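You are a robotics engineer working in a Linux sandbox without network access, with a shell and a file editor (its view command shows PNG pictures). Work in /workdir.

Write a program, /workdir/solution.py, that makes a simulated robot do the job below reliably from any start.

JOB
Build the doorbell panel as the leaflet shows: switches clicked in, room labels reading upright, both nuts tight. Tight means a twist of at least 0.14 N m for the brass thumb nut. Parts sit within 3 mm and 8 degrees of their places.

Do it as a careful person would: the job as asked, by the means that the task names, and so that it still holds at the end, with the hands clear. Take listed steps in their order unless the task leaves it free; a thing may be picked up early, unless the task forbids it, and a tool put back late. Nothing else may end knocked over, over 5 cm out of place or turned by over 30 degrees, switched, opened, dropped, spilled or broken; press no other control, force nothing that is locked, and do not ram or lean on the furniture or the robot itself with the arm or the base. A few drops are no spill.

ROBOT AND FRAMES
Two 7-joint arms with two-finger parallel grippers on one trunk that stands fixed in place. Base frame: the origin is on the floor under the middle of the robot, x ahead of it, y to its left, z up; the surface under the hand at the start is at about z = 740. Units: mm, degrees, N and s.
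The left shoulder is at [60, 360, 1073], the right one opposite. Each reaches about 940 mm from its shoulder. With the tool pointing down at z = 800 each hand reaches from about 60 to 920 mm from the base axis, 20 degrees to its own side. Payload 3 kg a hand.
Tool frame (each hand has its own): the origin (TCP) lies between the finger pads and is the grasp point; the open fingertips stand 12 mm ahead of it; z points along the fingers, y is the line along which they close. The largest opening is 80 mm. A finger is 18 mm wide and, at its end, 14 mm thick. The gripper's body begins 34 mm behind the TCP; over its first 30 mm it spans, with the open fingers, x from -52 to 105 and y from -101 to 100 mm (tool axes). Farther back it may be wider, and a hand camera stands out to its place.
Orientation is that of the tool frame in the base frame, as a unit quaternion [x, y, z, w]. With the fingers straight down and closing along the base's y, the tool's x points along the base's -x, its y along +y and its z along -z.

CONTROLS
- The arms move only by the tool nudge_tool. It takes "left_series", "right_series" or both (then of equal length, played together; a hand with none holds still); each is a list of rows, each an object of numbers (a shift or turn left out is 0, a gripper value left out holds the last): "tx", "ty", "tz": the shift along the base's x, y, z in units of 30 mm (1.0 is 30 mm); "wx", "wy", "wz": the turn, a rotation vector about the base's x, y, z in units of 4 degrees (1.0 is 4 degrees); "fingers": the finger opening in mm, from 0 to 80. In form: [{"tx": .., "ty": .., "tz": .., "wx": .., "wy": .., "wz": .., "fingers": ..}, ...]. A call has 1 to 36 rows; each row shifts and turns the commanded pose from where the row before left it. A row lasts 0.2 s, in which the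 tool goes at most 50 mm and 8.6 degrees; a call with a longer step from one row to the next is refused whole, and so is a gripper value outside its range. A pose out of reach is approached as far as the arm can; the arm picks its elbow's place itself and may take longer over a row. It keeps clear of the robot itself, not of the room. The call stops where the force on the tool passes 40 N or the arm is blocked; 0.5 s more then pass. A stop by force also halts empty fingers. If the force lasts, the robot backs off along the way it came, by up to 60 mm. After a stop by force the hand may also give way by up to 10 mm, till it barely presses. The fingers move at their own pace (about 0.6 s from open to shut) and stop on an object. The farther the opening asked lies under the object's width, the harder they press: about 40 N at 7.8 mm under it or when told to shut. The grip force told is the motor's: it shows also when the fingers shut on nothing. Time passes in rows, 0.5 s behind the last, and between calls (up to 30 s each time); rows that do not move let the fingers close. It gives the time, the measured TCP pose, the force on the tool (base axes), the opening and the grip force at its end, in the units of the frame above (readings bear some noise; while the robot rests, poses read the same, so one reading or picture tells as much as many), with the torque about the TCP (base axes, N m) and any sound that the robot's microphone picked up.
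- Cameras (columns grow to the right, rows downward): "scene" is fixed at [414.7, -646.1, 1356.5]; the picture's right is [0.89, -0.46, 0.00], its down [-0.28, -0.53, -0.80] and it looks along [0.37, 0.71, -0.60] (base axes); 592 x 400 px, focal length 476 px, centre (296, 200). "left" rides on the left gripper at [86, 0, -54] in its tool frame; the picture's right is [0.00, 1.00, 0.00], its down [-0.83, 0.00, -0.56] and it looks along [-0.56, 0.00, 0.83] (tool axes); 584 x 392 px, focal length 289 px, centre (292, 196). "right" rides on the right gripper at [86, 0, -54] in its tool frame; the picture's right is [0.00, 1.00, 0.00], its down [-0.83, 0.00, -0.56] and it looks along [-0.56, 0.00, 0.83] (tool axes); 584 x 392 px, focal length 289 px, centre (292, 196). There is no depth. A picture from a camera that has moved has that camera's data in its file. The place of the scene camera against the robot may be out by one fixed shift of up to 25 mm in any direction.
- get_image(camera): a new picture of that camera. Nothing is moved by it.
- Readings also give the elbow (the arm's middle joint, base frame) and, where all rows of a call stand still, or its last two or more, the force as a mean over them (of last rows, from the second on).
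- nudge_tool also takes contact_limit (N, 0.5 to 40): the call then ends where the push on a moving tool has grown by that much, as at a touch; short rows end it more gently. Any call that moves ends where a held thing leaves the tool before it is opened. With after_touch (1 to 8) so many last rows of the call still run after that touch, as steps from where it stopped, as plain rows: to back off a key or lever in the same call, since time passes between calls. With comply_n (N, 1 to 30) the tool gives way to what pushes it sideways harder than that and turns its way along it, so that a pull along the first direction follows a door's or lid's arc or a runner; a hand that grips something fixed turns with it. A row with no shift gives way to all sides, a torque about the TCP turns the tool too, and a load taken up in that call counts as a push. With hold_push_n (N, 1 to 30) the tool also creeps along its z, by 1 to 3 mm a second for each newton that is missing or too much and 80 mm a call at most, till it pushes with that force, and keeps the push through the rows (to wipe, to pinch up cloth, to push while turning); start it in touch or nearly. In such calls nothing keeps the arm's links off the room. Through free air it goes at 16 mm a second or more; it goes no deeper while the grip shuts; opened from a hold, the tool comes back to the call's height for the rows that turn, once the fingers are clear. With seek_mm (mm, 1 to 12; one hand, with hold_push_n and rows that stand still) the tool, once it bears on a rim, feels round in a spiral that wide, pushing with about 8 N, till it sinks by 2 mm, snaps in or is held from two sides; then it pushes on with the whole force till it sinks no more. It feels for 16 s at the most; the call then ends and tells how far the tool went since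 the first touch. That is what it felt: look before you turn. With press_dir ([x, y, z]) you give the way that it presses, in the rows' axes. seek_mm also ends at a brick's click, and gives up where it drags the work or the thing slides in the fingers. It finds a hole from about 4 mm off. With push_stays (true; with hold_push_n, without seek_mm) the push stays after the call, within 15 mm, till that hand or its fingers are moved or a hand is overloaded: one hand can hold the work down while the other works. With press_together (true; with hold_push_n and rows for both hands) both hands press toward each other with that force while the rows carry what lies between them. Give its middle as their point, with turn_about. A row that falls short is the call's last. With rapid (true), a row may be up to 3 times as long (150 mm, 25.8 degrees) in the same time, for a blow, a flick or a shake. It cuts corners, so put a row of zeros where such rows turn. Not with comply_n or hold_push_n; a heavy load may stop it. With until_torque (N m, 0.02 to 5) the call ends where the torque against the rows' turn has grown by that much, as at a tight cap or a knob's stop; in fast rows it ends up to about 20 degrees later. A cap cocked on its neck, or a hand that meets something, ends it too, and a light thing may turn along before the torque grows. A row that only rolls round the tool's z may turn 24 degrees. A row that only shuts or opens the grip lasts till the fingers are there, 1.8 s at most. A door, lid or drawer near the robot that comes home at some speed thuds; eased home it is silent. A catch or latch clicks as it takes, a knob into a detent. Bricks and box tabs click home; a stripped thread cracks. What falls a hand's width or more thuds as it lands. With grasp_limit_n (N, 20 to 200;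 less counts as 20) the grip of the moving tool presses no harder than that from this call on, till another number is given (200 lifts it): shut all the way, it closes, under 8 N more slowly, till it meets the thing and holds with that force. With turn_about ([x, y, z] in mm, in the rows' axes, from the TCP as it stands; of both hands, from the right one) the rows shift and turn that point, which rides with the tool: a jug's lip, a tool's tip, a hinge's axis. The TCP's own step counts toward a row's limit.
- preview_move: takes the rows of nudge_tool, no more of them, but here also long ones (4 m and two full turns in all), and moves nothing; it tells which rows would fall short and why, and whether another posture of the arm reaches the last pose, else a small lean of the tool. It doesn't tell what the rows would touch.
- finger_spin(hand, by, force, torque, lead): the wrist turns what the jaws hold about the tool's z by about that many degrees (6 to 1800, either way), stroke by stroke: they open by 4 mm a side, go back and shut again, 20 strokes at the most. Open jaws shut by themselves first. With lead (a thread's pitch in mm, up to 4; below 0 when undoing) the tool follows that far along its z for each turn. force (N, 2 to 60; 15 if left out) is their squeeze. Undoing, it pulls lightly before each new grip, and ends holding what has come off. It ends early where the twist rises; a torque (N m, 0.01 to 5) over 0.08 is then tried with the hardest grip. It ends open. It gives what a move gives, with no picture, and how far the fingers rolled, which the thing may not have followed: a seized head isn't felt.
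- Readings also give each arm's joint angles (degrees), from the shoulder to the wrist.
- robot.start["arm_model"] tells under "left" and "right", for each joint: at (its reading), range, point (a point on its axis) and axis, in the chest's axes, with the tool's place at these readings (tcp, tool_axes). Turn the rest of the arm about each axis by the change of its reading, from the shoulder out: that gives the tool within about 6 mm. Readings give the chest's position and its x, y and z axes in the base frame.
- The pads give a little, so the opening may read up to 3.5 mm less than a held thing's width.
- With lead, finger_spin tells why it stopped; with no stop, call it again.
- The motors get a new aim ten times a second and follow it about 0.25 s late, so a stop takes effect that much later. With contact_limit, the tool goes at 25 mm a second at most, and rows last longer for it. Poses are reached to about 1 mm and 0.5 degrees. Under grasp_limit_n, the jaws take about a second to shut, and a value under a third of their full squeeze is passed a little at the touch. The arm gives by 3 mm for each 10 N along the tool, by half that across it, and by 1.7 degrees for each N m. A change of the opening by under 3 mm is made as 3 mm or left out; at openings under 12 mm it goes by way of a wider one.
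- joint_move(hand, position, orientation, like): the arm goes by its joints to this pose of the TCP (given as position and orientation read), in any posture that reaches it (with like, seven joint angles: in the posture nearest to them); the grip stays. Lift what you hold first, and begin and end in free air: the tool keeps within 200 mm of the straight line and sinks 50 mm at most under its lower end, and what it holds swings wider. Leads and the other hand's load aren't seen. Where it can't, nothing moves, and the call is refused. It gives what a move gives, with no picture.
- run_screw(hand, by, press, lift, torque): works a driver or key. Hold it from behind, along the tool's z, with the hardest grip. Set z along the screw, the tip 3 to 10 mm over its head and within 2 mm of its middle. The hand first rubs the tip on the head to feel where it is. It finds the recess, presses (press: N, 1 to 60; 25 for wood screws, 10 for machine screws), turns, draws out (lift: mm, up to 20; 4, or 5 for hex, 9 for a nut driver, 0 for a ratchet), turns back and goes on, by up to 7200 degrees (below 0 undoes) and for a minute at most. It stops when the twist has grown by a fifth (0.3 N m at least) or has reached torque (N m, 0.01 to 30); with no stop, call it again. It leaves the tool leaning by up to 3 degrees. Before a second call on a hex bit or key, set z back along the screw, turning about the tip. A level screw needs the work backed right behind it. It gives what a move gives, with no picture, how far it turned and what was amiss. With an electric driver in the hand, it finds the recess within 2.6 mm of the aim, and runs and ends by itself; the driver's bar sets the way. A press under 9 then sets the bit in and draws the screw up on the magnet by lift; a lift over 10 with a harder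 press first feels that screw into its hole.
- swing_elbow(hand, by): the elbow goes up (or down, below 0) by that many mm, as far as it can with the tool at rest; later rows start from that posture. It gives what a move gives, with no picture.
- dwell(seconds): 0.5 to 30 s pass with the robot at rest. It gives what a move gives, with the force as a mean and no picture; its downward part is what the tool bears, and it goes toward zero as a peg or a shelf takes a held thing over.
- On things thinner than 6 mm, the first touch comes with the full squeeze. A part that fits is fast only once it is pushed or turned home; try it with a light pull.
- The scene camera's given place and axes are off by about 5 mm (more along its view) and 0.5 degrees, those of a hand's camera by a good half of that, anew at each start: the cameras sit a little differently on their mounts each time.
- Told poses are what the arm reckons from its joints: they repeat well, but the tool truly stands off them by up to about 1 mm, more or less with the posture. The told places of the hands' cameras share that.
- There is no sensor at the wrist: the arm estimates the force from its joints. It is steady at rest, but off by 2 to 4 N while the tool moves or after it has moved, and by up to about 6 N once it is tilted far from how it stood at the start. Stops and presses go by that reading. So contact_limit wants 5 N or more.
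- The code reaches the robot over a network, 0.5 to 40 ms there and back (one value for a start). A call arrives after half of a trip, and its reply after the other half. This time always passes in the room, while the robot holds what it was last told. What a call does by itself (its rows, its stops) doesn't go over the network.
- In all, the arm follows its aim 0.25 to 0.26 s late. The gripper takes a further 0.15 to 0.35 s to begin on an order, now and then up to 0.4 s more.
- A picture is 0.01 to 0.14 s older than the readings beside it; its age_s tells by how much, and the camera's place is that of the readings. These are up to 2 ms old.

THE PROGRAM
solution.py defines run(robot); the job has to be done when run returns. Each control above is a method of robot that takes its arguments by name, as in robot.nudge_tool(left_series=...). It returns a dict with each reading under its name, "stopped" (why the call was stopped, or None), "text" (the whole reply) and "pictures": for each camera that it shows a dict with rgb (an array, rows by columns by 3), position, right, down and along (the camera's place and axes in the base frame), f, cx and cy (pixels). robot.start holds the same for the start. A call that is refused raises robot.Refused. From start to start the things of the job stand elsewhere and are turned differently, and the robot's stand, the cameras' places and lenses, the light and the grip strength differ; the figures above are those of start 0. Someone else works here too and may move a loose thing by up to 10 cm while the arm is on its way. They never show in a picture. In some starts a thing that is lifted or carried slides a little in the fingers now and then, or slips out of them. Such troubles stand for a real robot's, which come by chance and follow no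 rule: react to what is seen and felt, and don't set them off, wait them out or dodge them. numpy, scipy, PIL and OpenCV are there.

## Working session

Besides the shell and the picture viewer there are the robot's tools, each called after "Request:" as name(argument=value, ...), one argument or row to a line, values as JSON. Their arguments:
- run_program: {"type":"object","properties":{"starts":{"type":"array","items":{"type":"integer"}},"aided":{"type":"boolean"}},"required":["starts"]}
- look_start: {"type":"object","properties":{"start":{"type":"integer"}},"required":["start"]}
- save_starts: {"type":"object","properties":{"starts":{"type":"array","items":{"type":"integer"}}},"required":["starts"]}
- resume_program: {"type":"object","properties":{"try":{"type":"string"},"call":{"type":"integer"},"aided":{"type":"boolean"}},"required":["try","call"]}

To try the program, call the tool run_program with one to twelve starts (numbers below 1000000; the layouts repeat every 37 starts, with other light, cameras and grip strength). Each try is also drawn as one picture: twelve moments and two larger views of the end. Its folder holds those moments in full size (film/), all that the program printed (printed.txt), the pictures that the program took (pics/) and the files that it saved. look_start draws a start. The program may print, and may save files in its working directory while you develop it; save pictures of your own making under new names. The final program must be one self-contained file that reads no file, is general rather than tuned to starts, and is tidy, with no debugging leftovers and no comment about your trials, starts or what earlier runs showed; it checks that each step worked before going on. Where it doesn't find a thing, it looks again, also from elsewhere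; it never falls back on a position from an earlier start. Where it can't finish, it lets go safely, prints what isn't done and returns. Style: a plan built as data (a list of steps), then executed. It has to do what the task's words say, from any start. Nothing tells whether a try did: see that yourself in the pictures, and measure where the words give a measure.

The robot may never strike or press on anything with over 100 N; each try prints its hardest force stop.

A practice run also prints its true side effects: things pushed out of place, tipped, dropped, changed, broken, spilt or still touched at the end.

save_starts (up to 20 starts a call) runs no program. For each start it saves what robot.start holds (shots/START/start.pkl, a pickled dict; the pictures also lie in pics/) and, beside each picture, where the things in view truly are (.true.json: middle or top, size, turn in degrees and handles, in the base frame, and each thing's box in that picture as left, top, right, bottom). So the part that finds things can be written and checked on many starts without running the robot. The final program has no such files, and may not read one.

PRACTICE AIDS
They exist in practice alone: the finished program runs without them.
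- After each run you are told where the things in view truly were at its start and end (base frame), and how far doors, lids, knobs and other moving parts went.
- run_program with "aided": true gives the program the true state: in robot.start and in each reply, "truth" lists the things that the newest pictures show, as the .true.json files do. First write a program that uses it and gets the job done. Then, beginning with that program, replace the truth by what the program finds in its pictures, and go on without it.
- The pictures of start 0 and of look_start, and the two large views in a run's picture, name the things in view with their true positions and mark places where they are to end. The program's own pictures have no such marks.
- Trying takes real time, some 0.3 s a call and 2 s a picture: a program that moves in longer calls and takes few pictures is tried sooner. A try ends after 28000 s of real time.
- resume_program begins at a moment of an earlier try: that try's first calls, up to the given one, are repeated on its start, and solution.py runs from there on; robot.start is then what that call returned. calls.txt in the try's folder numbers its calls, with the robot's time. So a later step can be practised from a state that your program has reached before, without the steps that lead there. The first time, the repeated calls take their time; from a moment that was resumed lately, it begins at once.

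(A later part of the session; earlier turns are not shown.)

Request:
run_program(
  starts=[148039,170734,193403,216089,238779,261465,284150,306836,329518,352200,374882,397552],
)

```text
start 148039: the program ran to its end; ended at 692 s after 333 calls; force stops 0; side effects: none; picture: runs/071_start148039/film.png
truly, at the start (base frame, mm): bell back plate middle [705.0, -48.0, 768.0], turned 99.0 degrees; bell button middle [812.0, 286.0, 749.0], turned 52.0 degrees; red room label middle [745.0, -223.0, 756.0], turned -98.0 degrees; bell button middle [745.0, 170.0, 753.0], turned 90.0 degrees; yellow room label middle [676.0, -212.0, 756.0], turned -98.0 degrees; bell button middle [745.0, 112.0, 753.0], turned 90.0 degrees; blue room label middle [815.0, -233.0, 756.0], turned -98.0 degrees; bell cover middle [733.0, -308.0, 756.0], turned -98.0 degrees; bell switch middle [743.0, 333.0, 750.0], turned -5.0 degrees; bell switch middle [670.0, 170.0, 754.0], turned -90.0 degrees; bell switch middle [670.0, 112.0, 754.0], turned -90.0 degrees; brass thumb nut middle [820.0, 210.0, 752.0], turned 90.0 degrees; brass thumb nut middle [820.0, 130.0, 752.0], turned 90.0 degrees; teal switch tray middle [745.0, 170.0, 746.0], turned -90.0 degrees; teal cover tray middle [738.0, -272.0, 746.0], turned -98.0 degrees
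truly, at the end (base frame, mm): bell back plate middle [707.0, -47.0, 768.0], turned 100.0 degrees; bell button middle [776.0, -35.0, 785.0], turned -14.0 degrees; red room label middle [635.0, -59.0, 773.0], turned 100.0 degrees; bell button middle [719.0, -45.0, 785.0], turned 100.0 degrees; yellow room label middle [692.0, -50.0, 773.0], turned 100.0 degrees; bell button middle [662.0, -55.0, 785.0], turned 55.0 degrees; blue room label middle [749.0, -40.0, 773.0], turned 100.0 degrees; bell cover middle [706.0, -48.0, 773.0], turned 100.0 degrees; brass thumb nut middle [805.0, -30.0, 793.0], turned 84.0 degrees; brass thumb nut middle [608.0, -64.0, 793.0], turned 91.0 degrees; teal cover tray middle [738.0, -272.0, 746.0], turned -98.0 degrees; teal switch tray middle [745.0, 170.0, 746.0], turned -90.0 degrees
The doorbell panel is built.

start 170734: the program ran to its end; ended at 665 s after 337 calls; force stops 0; side effects: none; picture: runs/071_start170734/film.png
truly, at the start (base frame, mm): bell back plate middle [795.0, -30.0, 768.0], turned -96.0 degrees; bell button middle [718.0, 288.0, 749.0], turned -145.0 degrees; red room label middle [749.0, -229.0, 756.0], turned -85.0 degrees; bell button middle [745.0, 170.0, 753.0], turned 90.0 degrees; yellow room label middle [679.0, -235.0, 756.0], turned -85.0 degrees; bell button middle [745.0, 112.0, 753.0], turned 90.0 degrees; blue room label middle [819.0, -223.0, 756.0], turned -85.0 degrees; bell cover middle [756.0, -315.0, 756.0], turned -85.0 degrees; bell switch middle [834.0, 286.0, 750.0], turned -79.0 degrees; bell switch middle [670.0, 170.0, 754.0], turned -90.0 degrees; bell switch middle [670.0, 112.0, 754.0], turned -90.0 degrees; brass thumb nut middle [820.0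, 210.0, 752.0], turned 90.0 degrees; brass thumb nut middle [820.0, 130.0, 752.0], turned 90.0 degrees; teal cover tray middle [753.0, -279.0, 746.0], turned -85.0 degrees; teal switch tray middle [745.0, 170.0, 746.0], turned -90.0 degrees
truly, at the end (base frame, mm): bell back plate middle [795.0, -28.0, 768.0], turned -96.0 degrees; bell button middle [725.0, -21.0, 785.0], turned -60.0 degrees; red room label middle [868.0, -35.0, 773.0], turned -96.0 degrees; bell button middle [783.0, -26.0, 785.0], turned 85.0 degrees; yellow room label middle [810.0, -29.0, 773.0], turned -96.0 degrees; bell button middle [841.0, -32.0, 785.0], turned 40.0 degrees; blue room label middle [752.0, -23.0, 773.0], turned -96.0 degrees; bell cover middle [796.0, -28.0, 773.0], turned -96.0 degrees; brass thumb nut middle [696.0, -18.0, 793.0], turned 66.0 degrees; brass thumb nut middle [895.0, -38.0, 793.0], turned 68.0 degrees; teal cover tray middle [753.0, -279.0, 746.0], turned -85.0 degrees; teal switch tray middle [745.0, 170.0, 746.0], turned -90.0 degrees
The doorbell panel is built.

start 193403: the program ran to its end; ended at 723 s after 348 calls; force stops 0; side effects: none; picture: runs/071_start193403/film.png
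truly, at the start (base frame, mm): bell back plate middle [750.0, -92.0, 768.0], turned 92.0 degrees; bell button middle [814.0, 200.0, 753.0], turned -38.0 degrees; red room label middle [741.0, -293.0, 756.0], turned -106.0 degrees; bell button middle [789.0, 120.0, 753.0], turned 81.0 degrees; yellow room label middle [674.0, -273.0, 756.0], turned -106.0 degrees; bell button middle [780.0, 62.0, 753.0], turned 81.0 degrees; blue room label middle [809.0, -312.0, 756.0], turned -106.0 degrees; bell cover middle [717.0, -375.0, 756.0], turned -106.0 degrees; bell switch middle [655.0, 274.0, 750.0], turned -16.0 degrees; bell switch middle [715.0, 132.0, 754.0], turned -99.0 degrees; bell switch middle [706.0, 75.0, 754.0], turned -99.0 degrees; brass thumb nut middle [870.0, 147.0, 752.0], turned 81.0 degrees; brass thumb nut middle [857.0, 68.0, 752.0], turned 81.0 degrees; teal switch tray middle [789.0, 120.0, 746.0], turned -99.0 degrees; teal cover tray middle [727.0, -341.0, 746.0], turned -106.0 degrees
truly, at the end (base frame, mm): bell back plate middle [751.0, -93.0, 768.0], turned 92.0 degrees; bell button middle [821.0, -91.0, 785.0], turned -37.0 degrees; red room label middle [678.0, -95.0, 773.0], turned 92.0 degrees; bell button middle [763.0, -92.0, 785.0], turned 82.0 degrees; yellow room label middle [736.0, -94.0, 773.0], turned 91.0 degrees; bell button middle [705.0, -95.0, 785.0], turned 53.0 degrees; blue room label middle [794.0, -92.0, 773.0], turned 92.0 degrees; bell cover middle [750.0, -93.0, 773.0], turned 92.0 degrees; brass thumb nut middle [851.0, -90.0, 793.0], turned 56.0 degrees; brass thumb nut middle [651.0, -96.0, 793.0], turned 56.0 degrees; teal cover tray middle [727.0, -341.0, 746.0], turned -106.0 degrees
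The doorbell panel is built.

start 216089: the program ran to its end; ended at 652 s after 333 calls; force stops 0; side effects: none; picture: runs/071_start216089/film.png
truly, at the start (base frame, mm): bell back plate middle [738.0, -24.0, 768.0], turned -96.0 degrees; bell button middle [841.0, 261.0, 753.0], turned 100.0 degrees; red room label middle [748.0, -235.0, 756.0], turned -64.0 degrees; bell button middle [752.0, 182.0, 753.0], turned 91.0 degrees; yellow room label middle [685.0, -266.0, 756.0], turned -64.0 degrees; bell button middle [753.0, 124.0, 753.0], turned 91.0 degrees; blue room label middle [811.0, -204.0, 756.0], turned -64.0 degrees; bell cover middle [786.0, -312.0, 756.0], turned -64.0 degrees; bell switch middle [756.0, 346.0, 750.0], turned -29.0 degrees; bell switch middle [677.0, 182.0, 754.0], turned -89.0 degrees; bell switch middle [678.0, 124.0, 754.0], turned -89.0 degrees; brass thumb nut middle [827.0, 223.0, 752.0], turned 91.0 degrees; brass thumb nut middle [827.0, 143.0, 752.0], turned 91.0 degrees; teal cover tray middle [770.0, -280.0, 746.0], turned -64.0 degrees; teal switch tray middle [752.0, 182.0, 746.0], turned -89.0 degrees
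truly, at the end (base frame, mm): bell back plate middle [737.0, -26.0, 768.0], turned -96.0 degrees; bell button middle [667.0, -18.0, 785.0], turned -176.0 degrees; red room label middle [809.0, -35.0, 773.0], turned -96.0 degrees; bell button middle [724.0, -25.0, 785.0], turned 84.0 degrees; yellow room label middle [751.0, -28.0, 773.0], turned -96.0 degrees; bell button middle [782.0, -31.0, 785.0], turned 39.0 degrees; blue room label middle [693.0, -22.0, 773.0], turned -96.0 degrees; bell cover middle [737.0, -26.0, 773.0], turned -97.0 degrees; brass thumb nut middle [637.0, -15.0, 793.0], turned 66.0 degrees; brass thumb nut middle [836.0, -37.0, 793.0], turned 68.0 degrees; teal cover tray middle [770.0, -280.0, 746.0], turned -64.0 degrees; teal switch tray middle [752.0, 182.0, 746.0], turned -89.0 degrees
The doorbell panel is built.

start 238779: the program ran to its end; ended at 721 s after 364 calls; force stops 0; side effects: none; picture: runs/071_start238779/film.png
truly, at the start (base frame, mm): bell back plate middle [776.0, -53.0, 768.0], turned -82.0 degrees; bell button middle [637.0, 332.0, 749.0], turned 21.0 degrees; red room label middle [749.0, -247.0, 756.0], turned -97.0 degrees; bell button middle [745.0, 170.0, 753.0], turned 90.0 degrees; yellow room label middle [680.0, -239.0, 756.0], turned -97.0 degrees; bell button middle [745.0, 112.0, 753.0], turned 90.0 degrees; blue room label middle [819.0, -256.0, 756.0], turned -97.0 degrees; bell cover middle [739.0, -333.0, 756.0], turned -97.0 degrees; bell switch middle [801.0, 305.0, 750.0], turned 8.0 degrees; bell switch middle [670.0, 170.0, 754.0], turned -90.0 degrees; bell switch middle [670.0, 112.0, 754.0], turned -90.0 degrees; brass thumb nut middle [820.0, 210.0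, 752.0], turned 90.0 degrees; brass thumb nut middle [820.0, 130.0, 752.0], turned 90.0 degrees; teal switch tray middle [745.0, 170.0, 746.0], turned -90.0 degrees; teal cover tray middle [743.0, -297.0, 746.0], turned -97.0 degrees
truly, at the end (base frame, mm): bell back plate middle [777.0, -53.0, 768.0], turned -82.0 degrees; bell button middle [707.0, -63.0, 785.0], turned 30.0 degrees; red room label middle [848.0, -43.0, 773.0], turned -82.0 degrees; bell button middle [764.0, -55.0, 785.0], turned 98.0 degrees; yellow room label middle [791.0, -51.0, 773.0], turned -82.0 degrees; bell button middle [822.0, -47.0, 785.0], turned 53.0 degrees; blue room label middle [734.0, -60.0, 773.0], turned -82.0 degrees; bell cover middle [776.0, -53.0, 773.0], turned -82.0 degrees; brass thumb nut middle [678.0, -67.0, 793.0], turned 80.0 degrees; brass thumb nut middle [876.0, -40.0, 793.0], turned 79.0 degrees; teal cover tray middle [743.0, -297.0, 746.0], turned -97.0 degrees; teal switch tray middle [745.0, 170.0, 746.0], turned -90.0 degrees
set nut 1 on its stud: the nut slipped out of the fingers
The doorbell panel is built.

start 261465: the program ran to its end; ended at 676 s after 324 calls; force stops 0; side effects: none; picture: runs/071_start261465/film.png
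truly, at the start (base frame, mm): bell back plate middle [731.0, 37.0, 768.0], turned 96.0 degrees; bell button middle [676.0, 404.0, 749.0], turned -134.0 degrees; red room label middle [703.0, -139.0, 756.0], turned -81.0 degrees; bell button middle [745.0, 270.0, 753.0], turned 90.0 degrees; yellow room label middle [634.0, -150.0, 756.0], turned -81.0 degrees; bell button middle [745.0, 212.0, 753.0], turned 90.0 degrees; blue room label middle [772.0, -129.0, 756.0], turned -81.0 degrees; bell cover middle [716.0, -224.0, 756.0], turned -81.0 degrees; bell switch middle [767.0, 441.0, 750.0], turned 148.0 degrees; bell switch middle [670.0, 270.0, 754.0], turned -90.0 degrees; bell switch middle [670.0, 212.0, 754.0], turned -90.0 degrees; brass thumb nut middle [820.0, 310.0, 752.0], turned 90.0 degrees; brass thumb nut middle [820.0, 230.0, 752.0], turned 90.0 degrees; teal switch tray middle [745.0, 270.0, 746.0], turned -90.0 degrees; teal cover tray middle [711.0, -189.0, 746.0], turned -81.0 degrees
truly, at the end (base frame, mm): bell back plate middle [731.0, 37.0, 768.0], turned 97.0 degrees; bell button middle [800.0, 46.0, 785.0], turned 173.0 degrees; red room label middle [659.0, 28.0, 773.0], turned 97.0 degrees; bell button middle [743.0, 39.0, 785.0], turned 98.0 degrees; yellow room label middle [716.0, 36.0, 773.0], turned 97.0 degrees; bell button middle [686.0, 31.0, 784.0], turned 52.0 degrees; blue room label middle [774.0, 43.0, 773.0], turned 97.0 degrees; bell cover middle [730.0, 37.0, 773.0], turned 97.0 degrees; brass thumb nut middle [830.0, 50.0, 793.0], turned 81.0 degrees; brass thumb nut middle [631.0, 25.0, 793.0], turned 79.0 degrees; teal switch tray middle [745.0, 270.0, 746.0], turned -90.0 degrees; teal cover tray middle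 [711.0, -189.0, 746.0], turned -81.0 degrees
The doorbell panel is built.

start 284150: the program ran to its end; ended at 679 s after 348 calls; force stops 0; side effects: none; picture: runs/071_start284150/film.png
truly, at the start (base frame, mm): bell back plate middle [766.0, -137.0, 768.0], turned -98.0 degrees; bell button middle [781.0, 236.0, 749.0], turned -34.0 degrees; red room label middle [704.0, -333.0, 756.0], turned -73.0 degrees; bell button middle [745.0, 70.0, 753.0], turned 90.0 degrees; yellow room label middle [637.0, -353.0, 756.0], turned -73.0 degrees; bell button middle [745.0, 12.0, 753.0], turned 90.0 degrees; blue room label middle [771.0, -313.0, 756.0], turned -73.0 degrees; bell cover middle [729.0, -415.0, 756.0], turned -73.0 degrees; bell switch middle [685.0, 187.0, 750.0], turned -86.0 degrees; bell switch middle [670.0, 70.0, 754.0], turned -90.0 degrees; bell switch middle [670.0, 12.0, 754.0], turned -90.0 degrees; brass thumb nut middle [820.0, 110.0, 752.0], turned 90.0 degrees; brass thumb nut middle [820.0, 30.0, 752.0], turned 90.0 degrees; teal cover tray middle [719.0, -381.0, 746.0], turned -73.0 degrees; teal switch tray middle [745.0, 70.0, 746.0], turned -90.0 degrees
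truly, at the end (base frame, mm): bell back plate middle [766.0, -136.0, 768.0], turned -98.0 degrees; bell button middle [697.0, -125.0, 785.0], turned -43.0 degrees; red room label middle [838.0, -146.0, 773.0], turned -98.0 degrees; bell button middle [754.0, -134.0, 785.0], turned 82.0 degrees; yellow room label middle [781.0, -138.0, 773.0], turned -98.0 degrees; bell button middle [812.0, -142.0, 785.0], turned 82.0 degrees; blue room label middle [723.0, -129.0, 773.0], turned -98.0 degrees; bell cover middle [766.0, -136.0, 773.0], turned -98.0 degrees; brass thumb nut middle [667.0, -121.0, 793.0], turned 64.0 degrees; brass thumb nut middle [865.0, -150.0, 793.0], turned 66.0 degrees; teal cover tray middle [719.0, -381.0, 746.0], turned -73.0 degrees
The doorbell panel is built.

start 306836: the program ran to its end; ended at 656 s after 331 calls; force stops 0; side effects: none; picture: runs/071_start306836/film.png
truly, at the start (base frame, mm): bell back plate middle [807.0, -21.0, 768.0], turned -93.0 degrees; bell button middle [731.0, 247.0, 753.0], turned -166.0 degrees; red room label middle [705.0, -197.0, 756.0], turned -76.0 degrees; bell button middle [745.0, 170.0, 753.0], turned 90.0 degrees; yellow room label middle [637.0, -214.0, 756.0], turned -76.0 degrees; bell button middle [745.0, 112.0, 753.0], turned 90.0 degrees; blue room label middle [773.0, -180.0, 756.0], turned -76.0 degrees; bell cover middle [725.0, -280.0, 756.0], turned -76.0 degrees; bell switch middle [836.0, 313.0, 750.0], turned -176.0 degrees; bell switch middle [670.0, 170.0, 754.0], turned -90.0 degrees; bell switch middle [670.0, 112.0, 754.0], turned -90.0 degrees; brass thumb nut middle [820.0, 210.0, 752.0], turned 90.0 degrees; brass thumb nut middle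 [820.0, 130.0, 752.0], turned 90.0 degrees; teal cover tray middle [717.0, -245.0, 746.0], turned -76.0 degrees; teal switch tray middle [745.0, 170.0, 746.0], turned -90.0 degrees
truly, at the end (base frame, mm): bell back plate middle [809.0, -23.0, 768.0], turned -93.0 degrees; bell button middle [739.0, -19.0, 785.0], turned -79.0 degrees; red room label middle [882.0, -26.0, 773.0], turned -93.0 degrees; bell button middle [797.0, -22.0, 785.0], turned 87.0 degrees; yellow room label middle [823.0, -23.0, 773.0], turned -93.0 degrees; bell button middle [854.0, -25.0, 785.0], turned 42.0 degrees; blue room label middle [766.0, -21.0, 773.0], turned -93.0 degrees; bell cover middle [810.0, -23.0, 773.0], turned -93.0 degrees; brass thumb nut middle [709.0, -18.0, 793.0], turned 72.0 degrees; brass thumb nut middle [909.0, -27.0, 793.0], turned 65.0 degrees; teal cover tray middle [717.0, -246.0, 746.0], turned -76.0 degrees; teal switch tray middle [745.0, 170.0, 746.0], turned -90.0 degrees
The doorbell panel is built.

start 329518: the program ran to its end; ended at 738 s after 370 calls; force stops 0; side effects: none; picture: runs/071_start329518/film.png
truly, at the start (base frame, mm): bell back plate middle [756.0, -153.0, 768.0], turned -76.0 degrees; bell button middle [718.0, 216.0, 749.0], turned 155.0 degrees; red room label middle [746.0, -327.0, 756.0], turned -82.0 degrees; bell button middle [789.0, 70.0, 753.0], turned 90.0 degrees; yellow room label middle [677.0, -337.0, 756.0], turned -82.0 degrees; bell button middle [790.0, 12.0, 753.0], turned 90.0 degrees; blue room label middle [816.0, -318.0, 756.0], turned -82.0 degrees; bell cover middle [758.0, -413.0, 756.0], turned -82.0 degrees; bell switch middle [657.0, 224.0, 750.0],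 turned 69.0 degrees; bell switch middle [714.0, 70.0, 754.0], turned -90.0 degrees; bell switch middle [715.0, 12.0, 754.0], turned -90.0 degrees; brass thumb nut middle [864.0, 110.0, 752.0], turned 90.0 degrees; brass thumb nut middle [864.0, 30.0, 752.0], turned 90.0 degrees; teal cover tray middle [753.0, -377.0, 746.0], turned -82.0 degrees; teal switch tray middle [789.0, 70.0, 746.0], turned -90.0 degrees
truly, at the end (base frame, mm): bell back plate middle [755.0, -152.0, 768.0], turned -76.0 degrees; bell button middle [687.0, -169.0, 785.0], turned 169.0 degrees; red room label middle [826.0, -135.0, 773.0], turned -77.0 degrees; bell button middle [743.0, -155.0, 785.0], turned 104.0 degrees; yellow room label middle [770.0, -149.0, 773.0], turned -76.0 degrees; bell button middle [799.0, -141.0, 785.0], turned 104.0 degrees; blue room label middle [713.0, -162.0, 773.0], turned -76.0 degrees; bell cover middle [756.0, -152.0, 773.0], turned -76.0 degrees; brass thumb nut middle [658.0, -176.0, 793.0], turned 82.0 degrees; brass thumb nut middle [853.0, -129.0, 793.0], turned 85.0 degrees; teal cover tray middle [753.0, -377.0, 746.0], turned -82.0 degrees
The doorbell panel is built.

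start 352200: the program ran to its end; ended at 673 s after 339 calls; force stops 0; side effects: none; picture: runs/071_start352200/film.png
truly, at the start (base frame, mm): bell back plate middle [807.0, 86.0, 768.0], turned -94.0 degrees; bell button middle [756.0, 390.0, 749.0], turned 112.0 degrees; red room label middle [714.0, -147.0, 756.0], turned -73.0 degrees; bell button middle [745.0, 270.0, 753.0], turned 90.0 degrees; yellow room label middle [647.0, -168.0, 756.0], turned -73.0 degrees; bell button middle [745.0, 212.0, 753.0], turned 90.0 degrees; blue room label middle [781.0, -126.0, 756.0], turned -73.0 degrees; bell cover middle [740.0, -229.0, 756.0], turned -73.0 degrees; bell switch middle [831.0, 422.0, 750.0], turned 117.0 degrees; bell switch middle [670.0, 270.0, 754.0], turned -90.0 degrees; bell switch middle [670.0, 212.0, 754.0], turned -90.0 degrees; brass thumb nut middle [820.0, 310.0, 752.0], turned 90.0 degrees; brass thumb nut middle [820.0, 230.0, 752.0], turned 90.0 degrees; teal switch tray middle [745.0, 270.0, 746.0], turned -90.0 degrees; teal cover tray middle [729.0, -194.0, 746.0], turned -73.0 degrees
truly, at the end (base frame, mm): bell back plate middle [808.0, 87.0, 768.0], turned -94.0 degrees; bell button middle [738.0, 91.0, 785.0], turned -161.0 degrees; red room label middle [881.0, 82.0, 773.0], turned -93.0 degrees; bell button middle [796.0, 88.0, 785.0], turned 86.0 degrees; yellow room label middle [823.0, 86.0, 773.0], turned -94.0 degrees; bell button middle [853.0, 84.0, 785.0], turned 41.0 degrees; blue room label middle [765.0, 90.0, 773.0], turned -94.0 degrees; bell cover middle [808.0, 87.0, 773.0], turned -94.0 degrees; brass thumb nut middle [709.0, 93.0, 793.0], turned 64.0 degrees; brass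 thumb nut middle [908.0, 80.0, 793.0], turned 66.0 degrees; teal switch tray middle [745.0, 270.0, 746.0], turned -90.0 degrees; teal cover tray middle [729.0, -194.0, 746.0], turned -73.0 degrees
The doorbell panel is built.

start 374882: the program ran to its end; ended at 700 s after 333 calls; force stops 0; side effects: none; picture: runs/071_start374882/film.png
truly, at the start (base frame, mm): bell back plate middle [752.0, -12.0, 768.0], turned 89.0 degrees; bell button middle [649.0, 338.0, 749.0], turned 48.0 degrees; red room label middle [731.0, -171.0, 756.0], turned -95.0 degrees; bell button middle [745.0, 220.0, 753.0], turned 90.0 degrees; yellow room label middle [661.0, -165.0, 756.0], turned -95.0 degrees; bell button middle [745.0, 162.0, 753.0], turned 90.0 degrees; blue room label middle [801.0, -177.0, 756.0], turned -95.0 degrees; bell cover middle [724.0, -256.0, 756.0], turned -95.0 degrees; bell switch middle [794.0, 350.0, 750.0], turned -32.0 degrees; bell switch middle [670.0, 220.0, 754.0], turned -90.0 degrees; bell switch middle [670.0, 162.0, 754.0], turned -90.0 degrees; brass thumb nut middle [820.0, 260.0, 752.0], turned 90.0 degrees; brass thumb nut middle [820.0, 180.0, 752.0], turned 90.0 degrees; teal switch tray middle [745.0, 220.0, 746.0], turned -90.0 degrees; teal cover tray middle [727.0, -221.0, 746.0], turned -95.0 degrees
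truly, at the end (base frame, mm): bell back plate middle [752.0, -12.0, 768.0], turned 89.0 degrees; bell button middle [823.0, -13.0, 785.0], turned 138.0 degrees; red room label middle [680.0, -11.0, 773.0], turned 89.0 degrees; bell button middle [765.0, -12.0, 785.0], turned 90.0 degrees; yellow room label middle [738.0, -12.0, 773.0], turned 89.0 degrees; bell button middle [707.0, -11.0, 785.0], turned 45.0 degrees; blue room label middle [796.0, -13.0, 773.0], turned 89.0 degrees; bell cover middle [752.0, -12.0, 773.0], turned 89.0 degrees; brass thumb nut middle [852.0, -13.0, 793.0], turned 68.0 degrees; brass thumb nut middle [652.0, -10.0, 793.0], turned 68.0 degrees; teal cover tray middle [727.0, -221.0, 746.0], turned -95.0 degrees; teal switch tray middle [745.0, 220.0, 746.0], turned -90.0 degrees
The doorbell panel is built.

start 397552: the program ran to its end; ended at 704 s after 362 calls; force stops 0; side effects: none; picture: runs/071_start397552/film.png
truly, at the start (base frame, mm): bell back plate middle [738.0, -111.0, 768.0], turned -87.0 degrees; bell button middle [738.0, 305.0, 749.0], turned 131.0 degrees; red room label middle [747.0, -288.0, 756.0], turned -93.0 degrees; bell button middle [756.0, 121.0, 753.0], turned 86.0 degrees; yellow room label middle [678.0, -284.0, 756.0], turned -93.0 degrees; bell button middle [752.0, 63.0, 753.0], turned 86.0 degrees; blue room label middle [817.0, -291.0, 756.0], turned -93.0 degrees; bell cover middle [743.0, -374.0, 756.0], turned -93.0 degrees; bell switch middle [700.0, 243.0, 750.0], turned 112.0 degrees; bell switch middle [681.0, 127.0, 754.0], turned -94.0 degrees; bell switch middle [677.0, 69.0, 754.0], turned -94.0 degrees; brass thumb nut middle [834.0, 155.0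, 752.0], turned 86.0 degrees; brass thumb nut middle [828.0, 75.0, 752.0], turned 86.0 degrees; teal cover tray middle [745.0, -338.0, 746.0], turned -93.0 degrees; teal switch tray middle [756.0, 121.0, 746.0], turned -94.0 degrees
truly, at the end (base frame, mm): bell back plate middle [739.0, -112.0, 768.0], turned -87.0 degrees; bell button middle [668.0, -116.0, 785.0], turned 134.0 degrees; red room label middle [811.0, -108.0, 773.0], turned -87.0 degrees; bell button middle [726.0, -113.0, 785.0], turned 88.0 degrees; yellow room label middle [753.0, -111.0, 773.0], turned -87.0 degrees; bell button middle [784.0, -110.0, 785.0], turned 59.0 degrees; blue room label middle [695.0, -114.0, 773.0], turned -87.0 degrees; bell cover middle [739.0, -112.0, 773.0], turned -87.0 degrees; brass thumb nut middle [639.0, -117.0, 793.0], turned 69.0 degrees; brass thumb nut middle [838.0, -106.0, 793.0], turned 67.0 degrees; teal cover tray middle [745.0, -338.0, 746.0], turned -93.0 degrees
The doorbell panel is built.
```

View /workdir/runs/071_start238779/film.png

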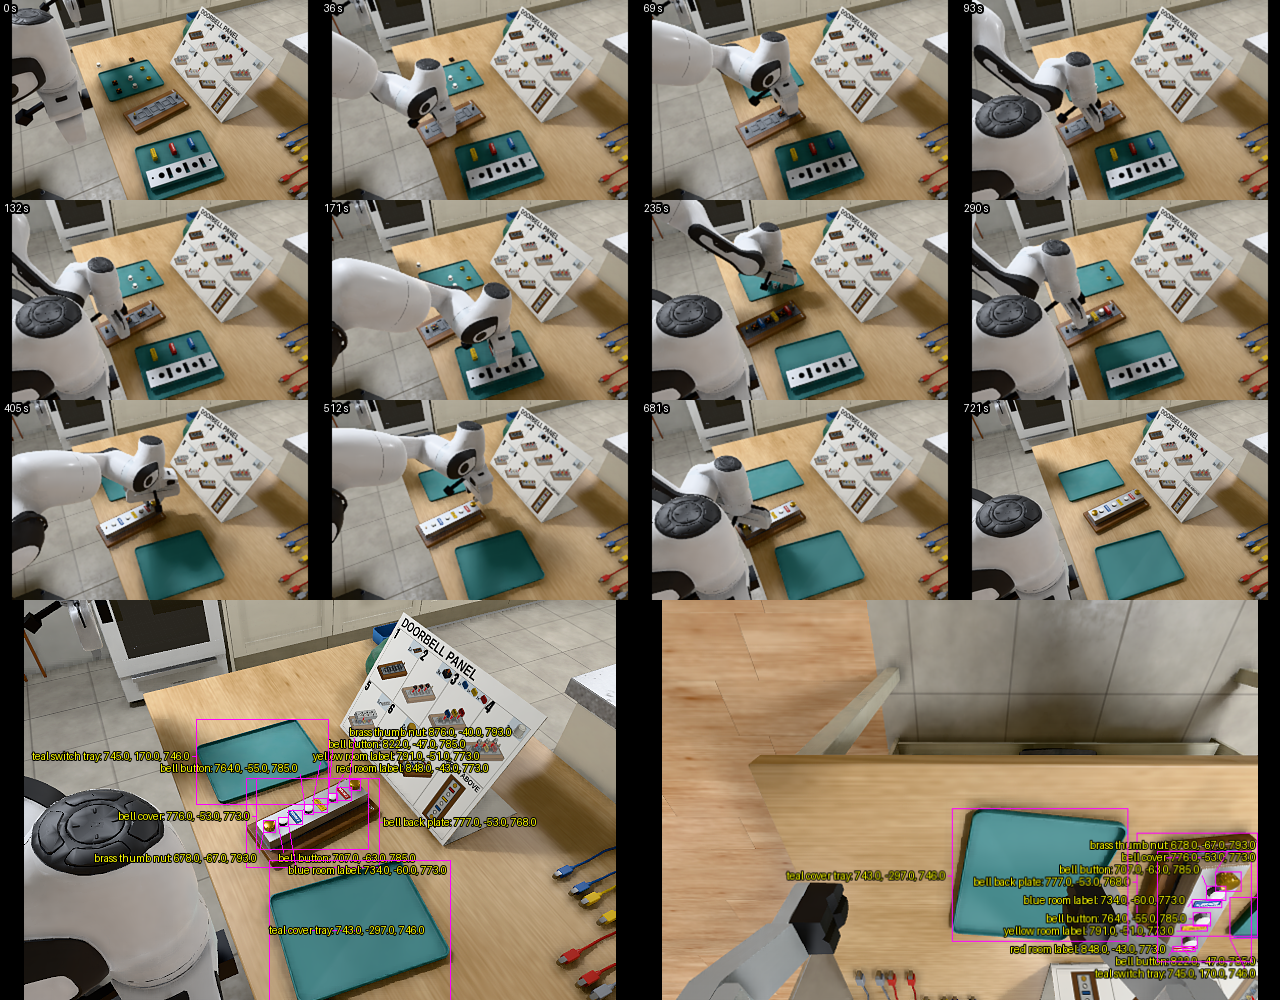

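```bash
cd /workdir && cmp solution.py runs/071_start397552/solution.py && echo "on disk = tested" && wc -l solution.py && grep -n "^import\|^from" solution.py && cat runs/071_*/printed.txt | sort | uniq -c
```

```text
on disk = tested
1832 solution.py
6:from copy import copy
7:from dataclasses import dataclass, replace
8:from functools import lru_cache
9:from itertools import islice, product
11:import cv2
12:import numpy as np
13:from scipy.spatial.transform import Rotation
     12 The doorbell panel is built.
      1 set nut 1 on its stud: the nut slipped out of the fingers
```

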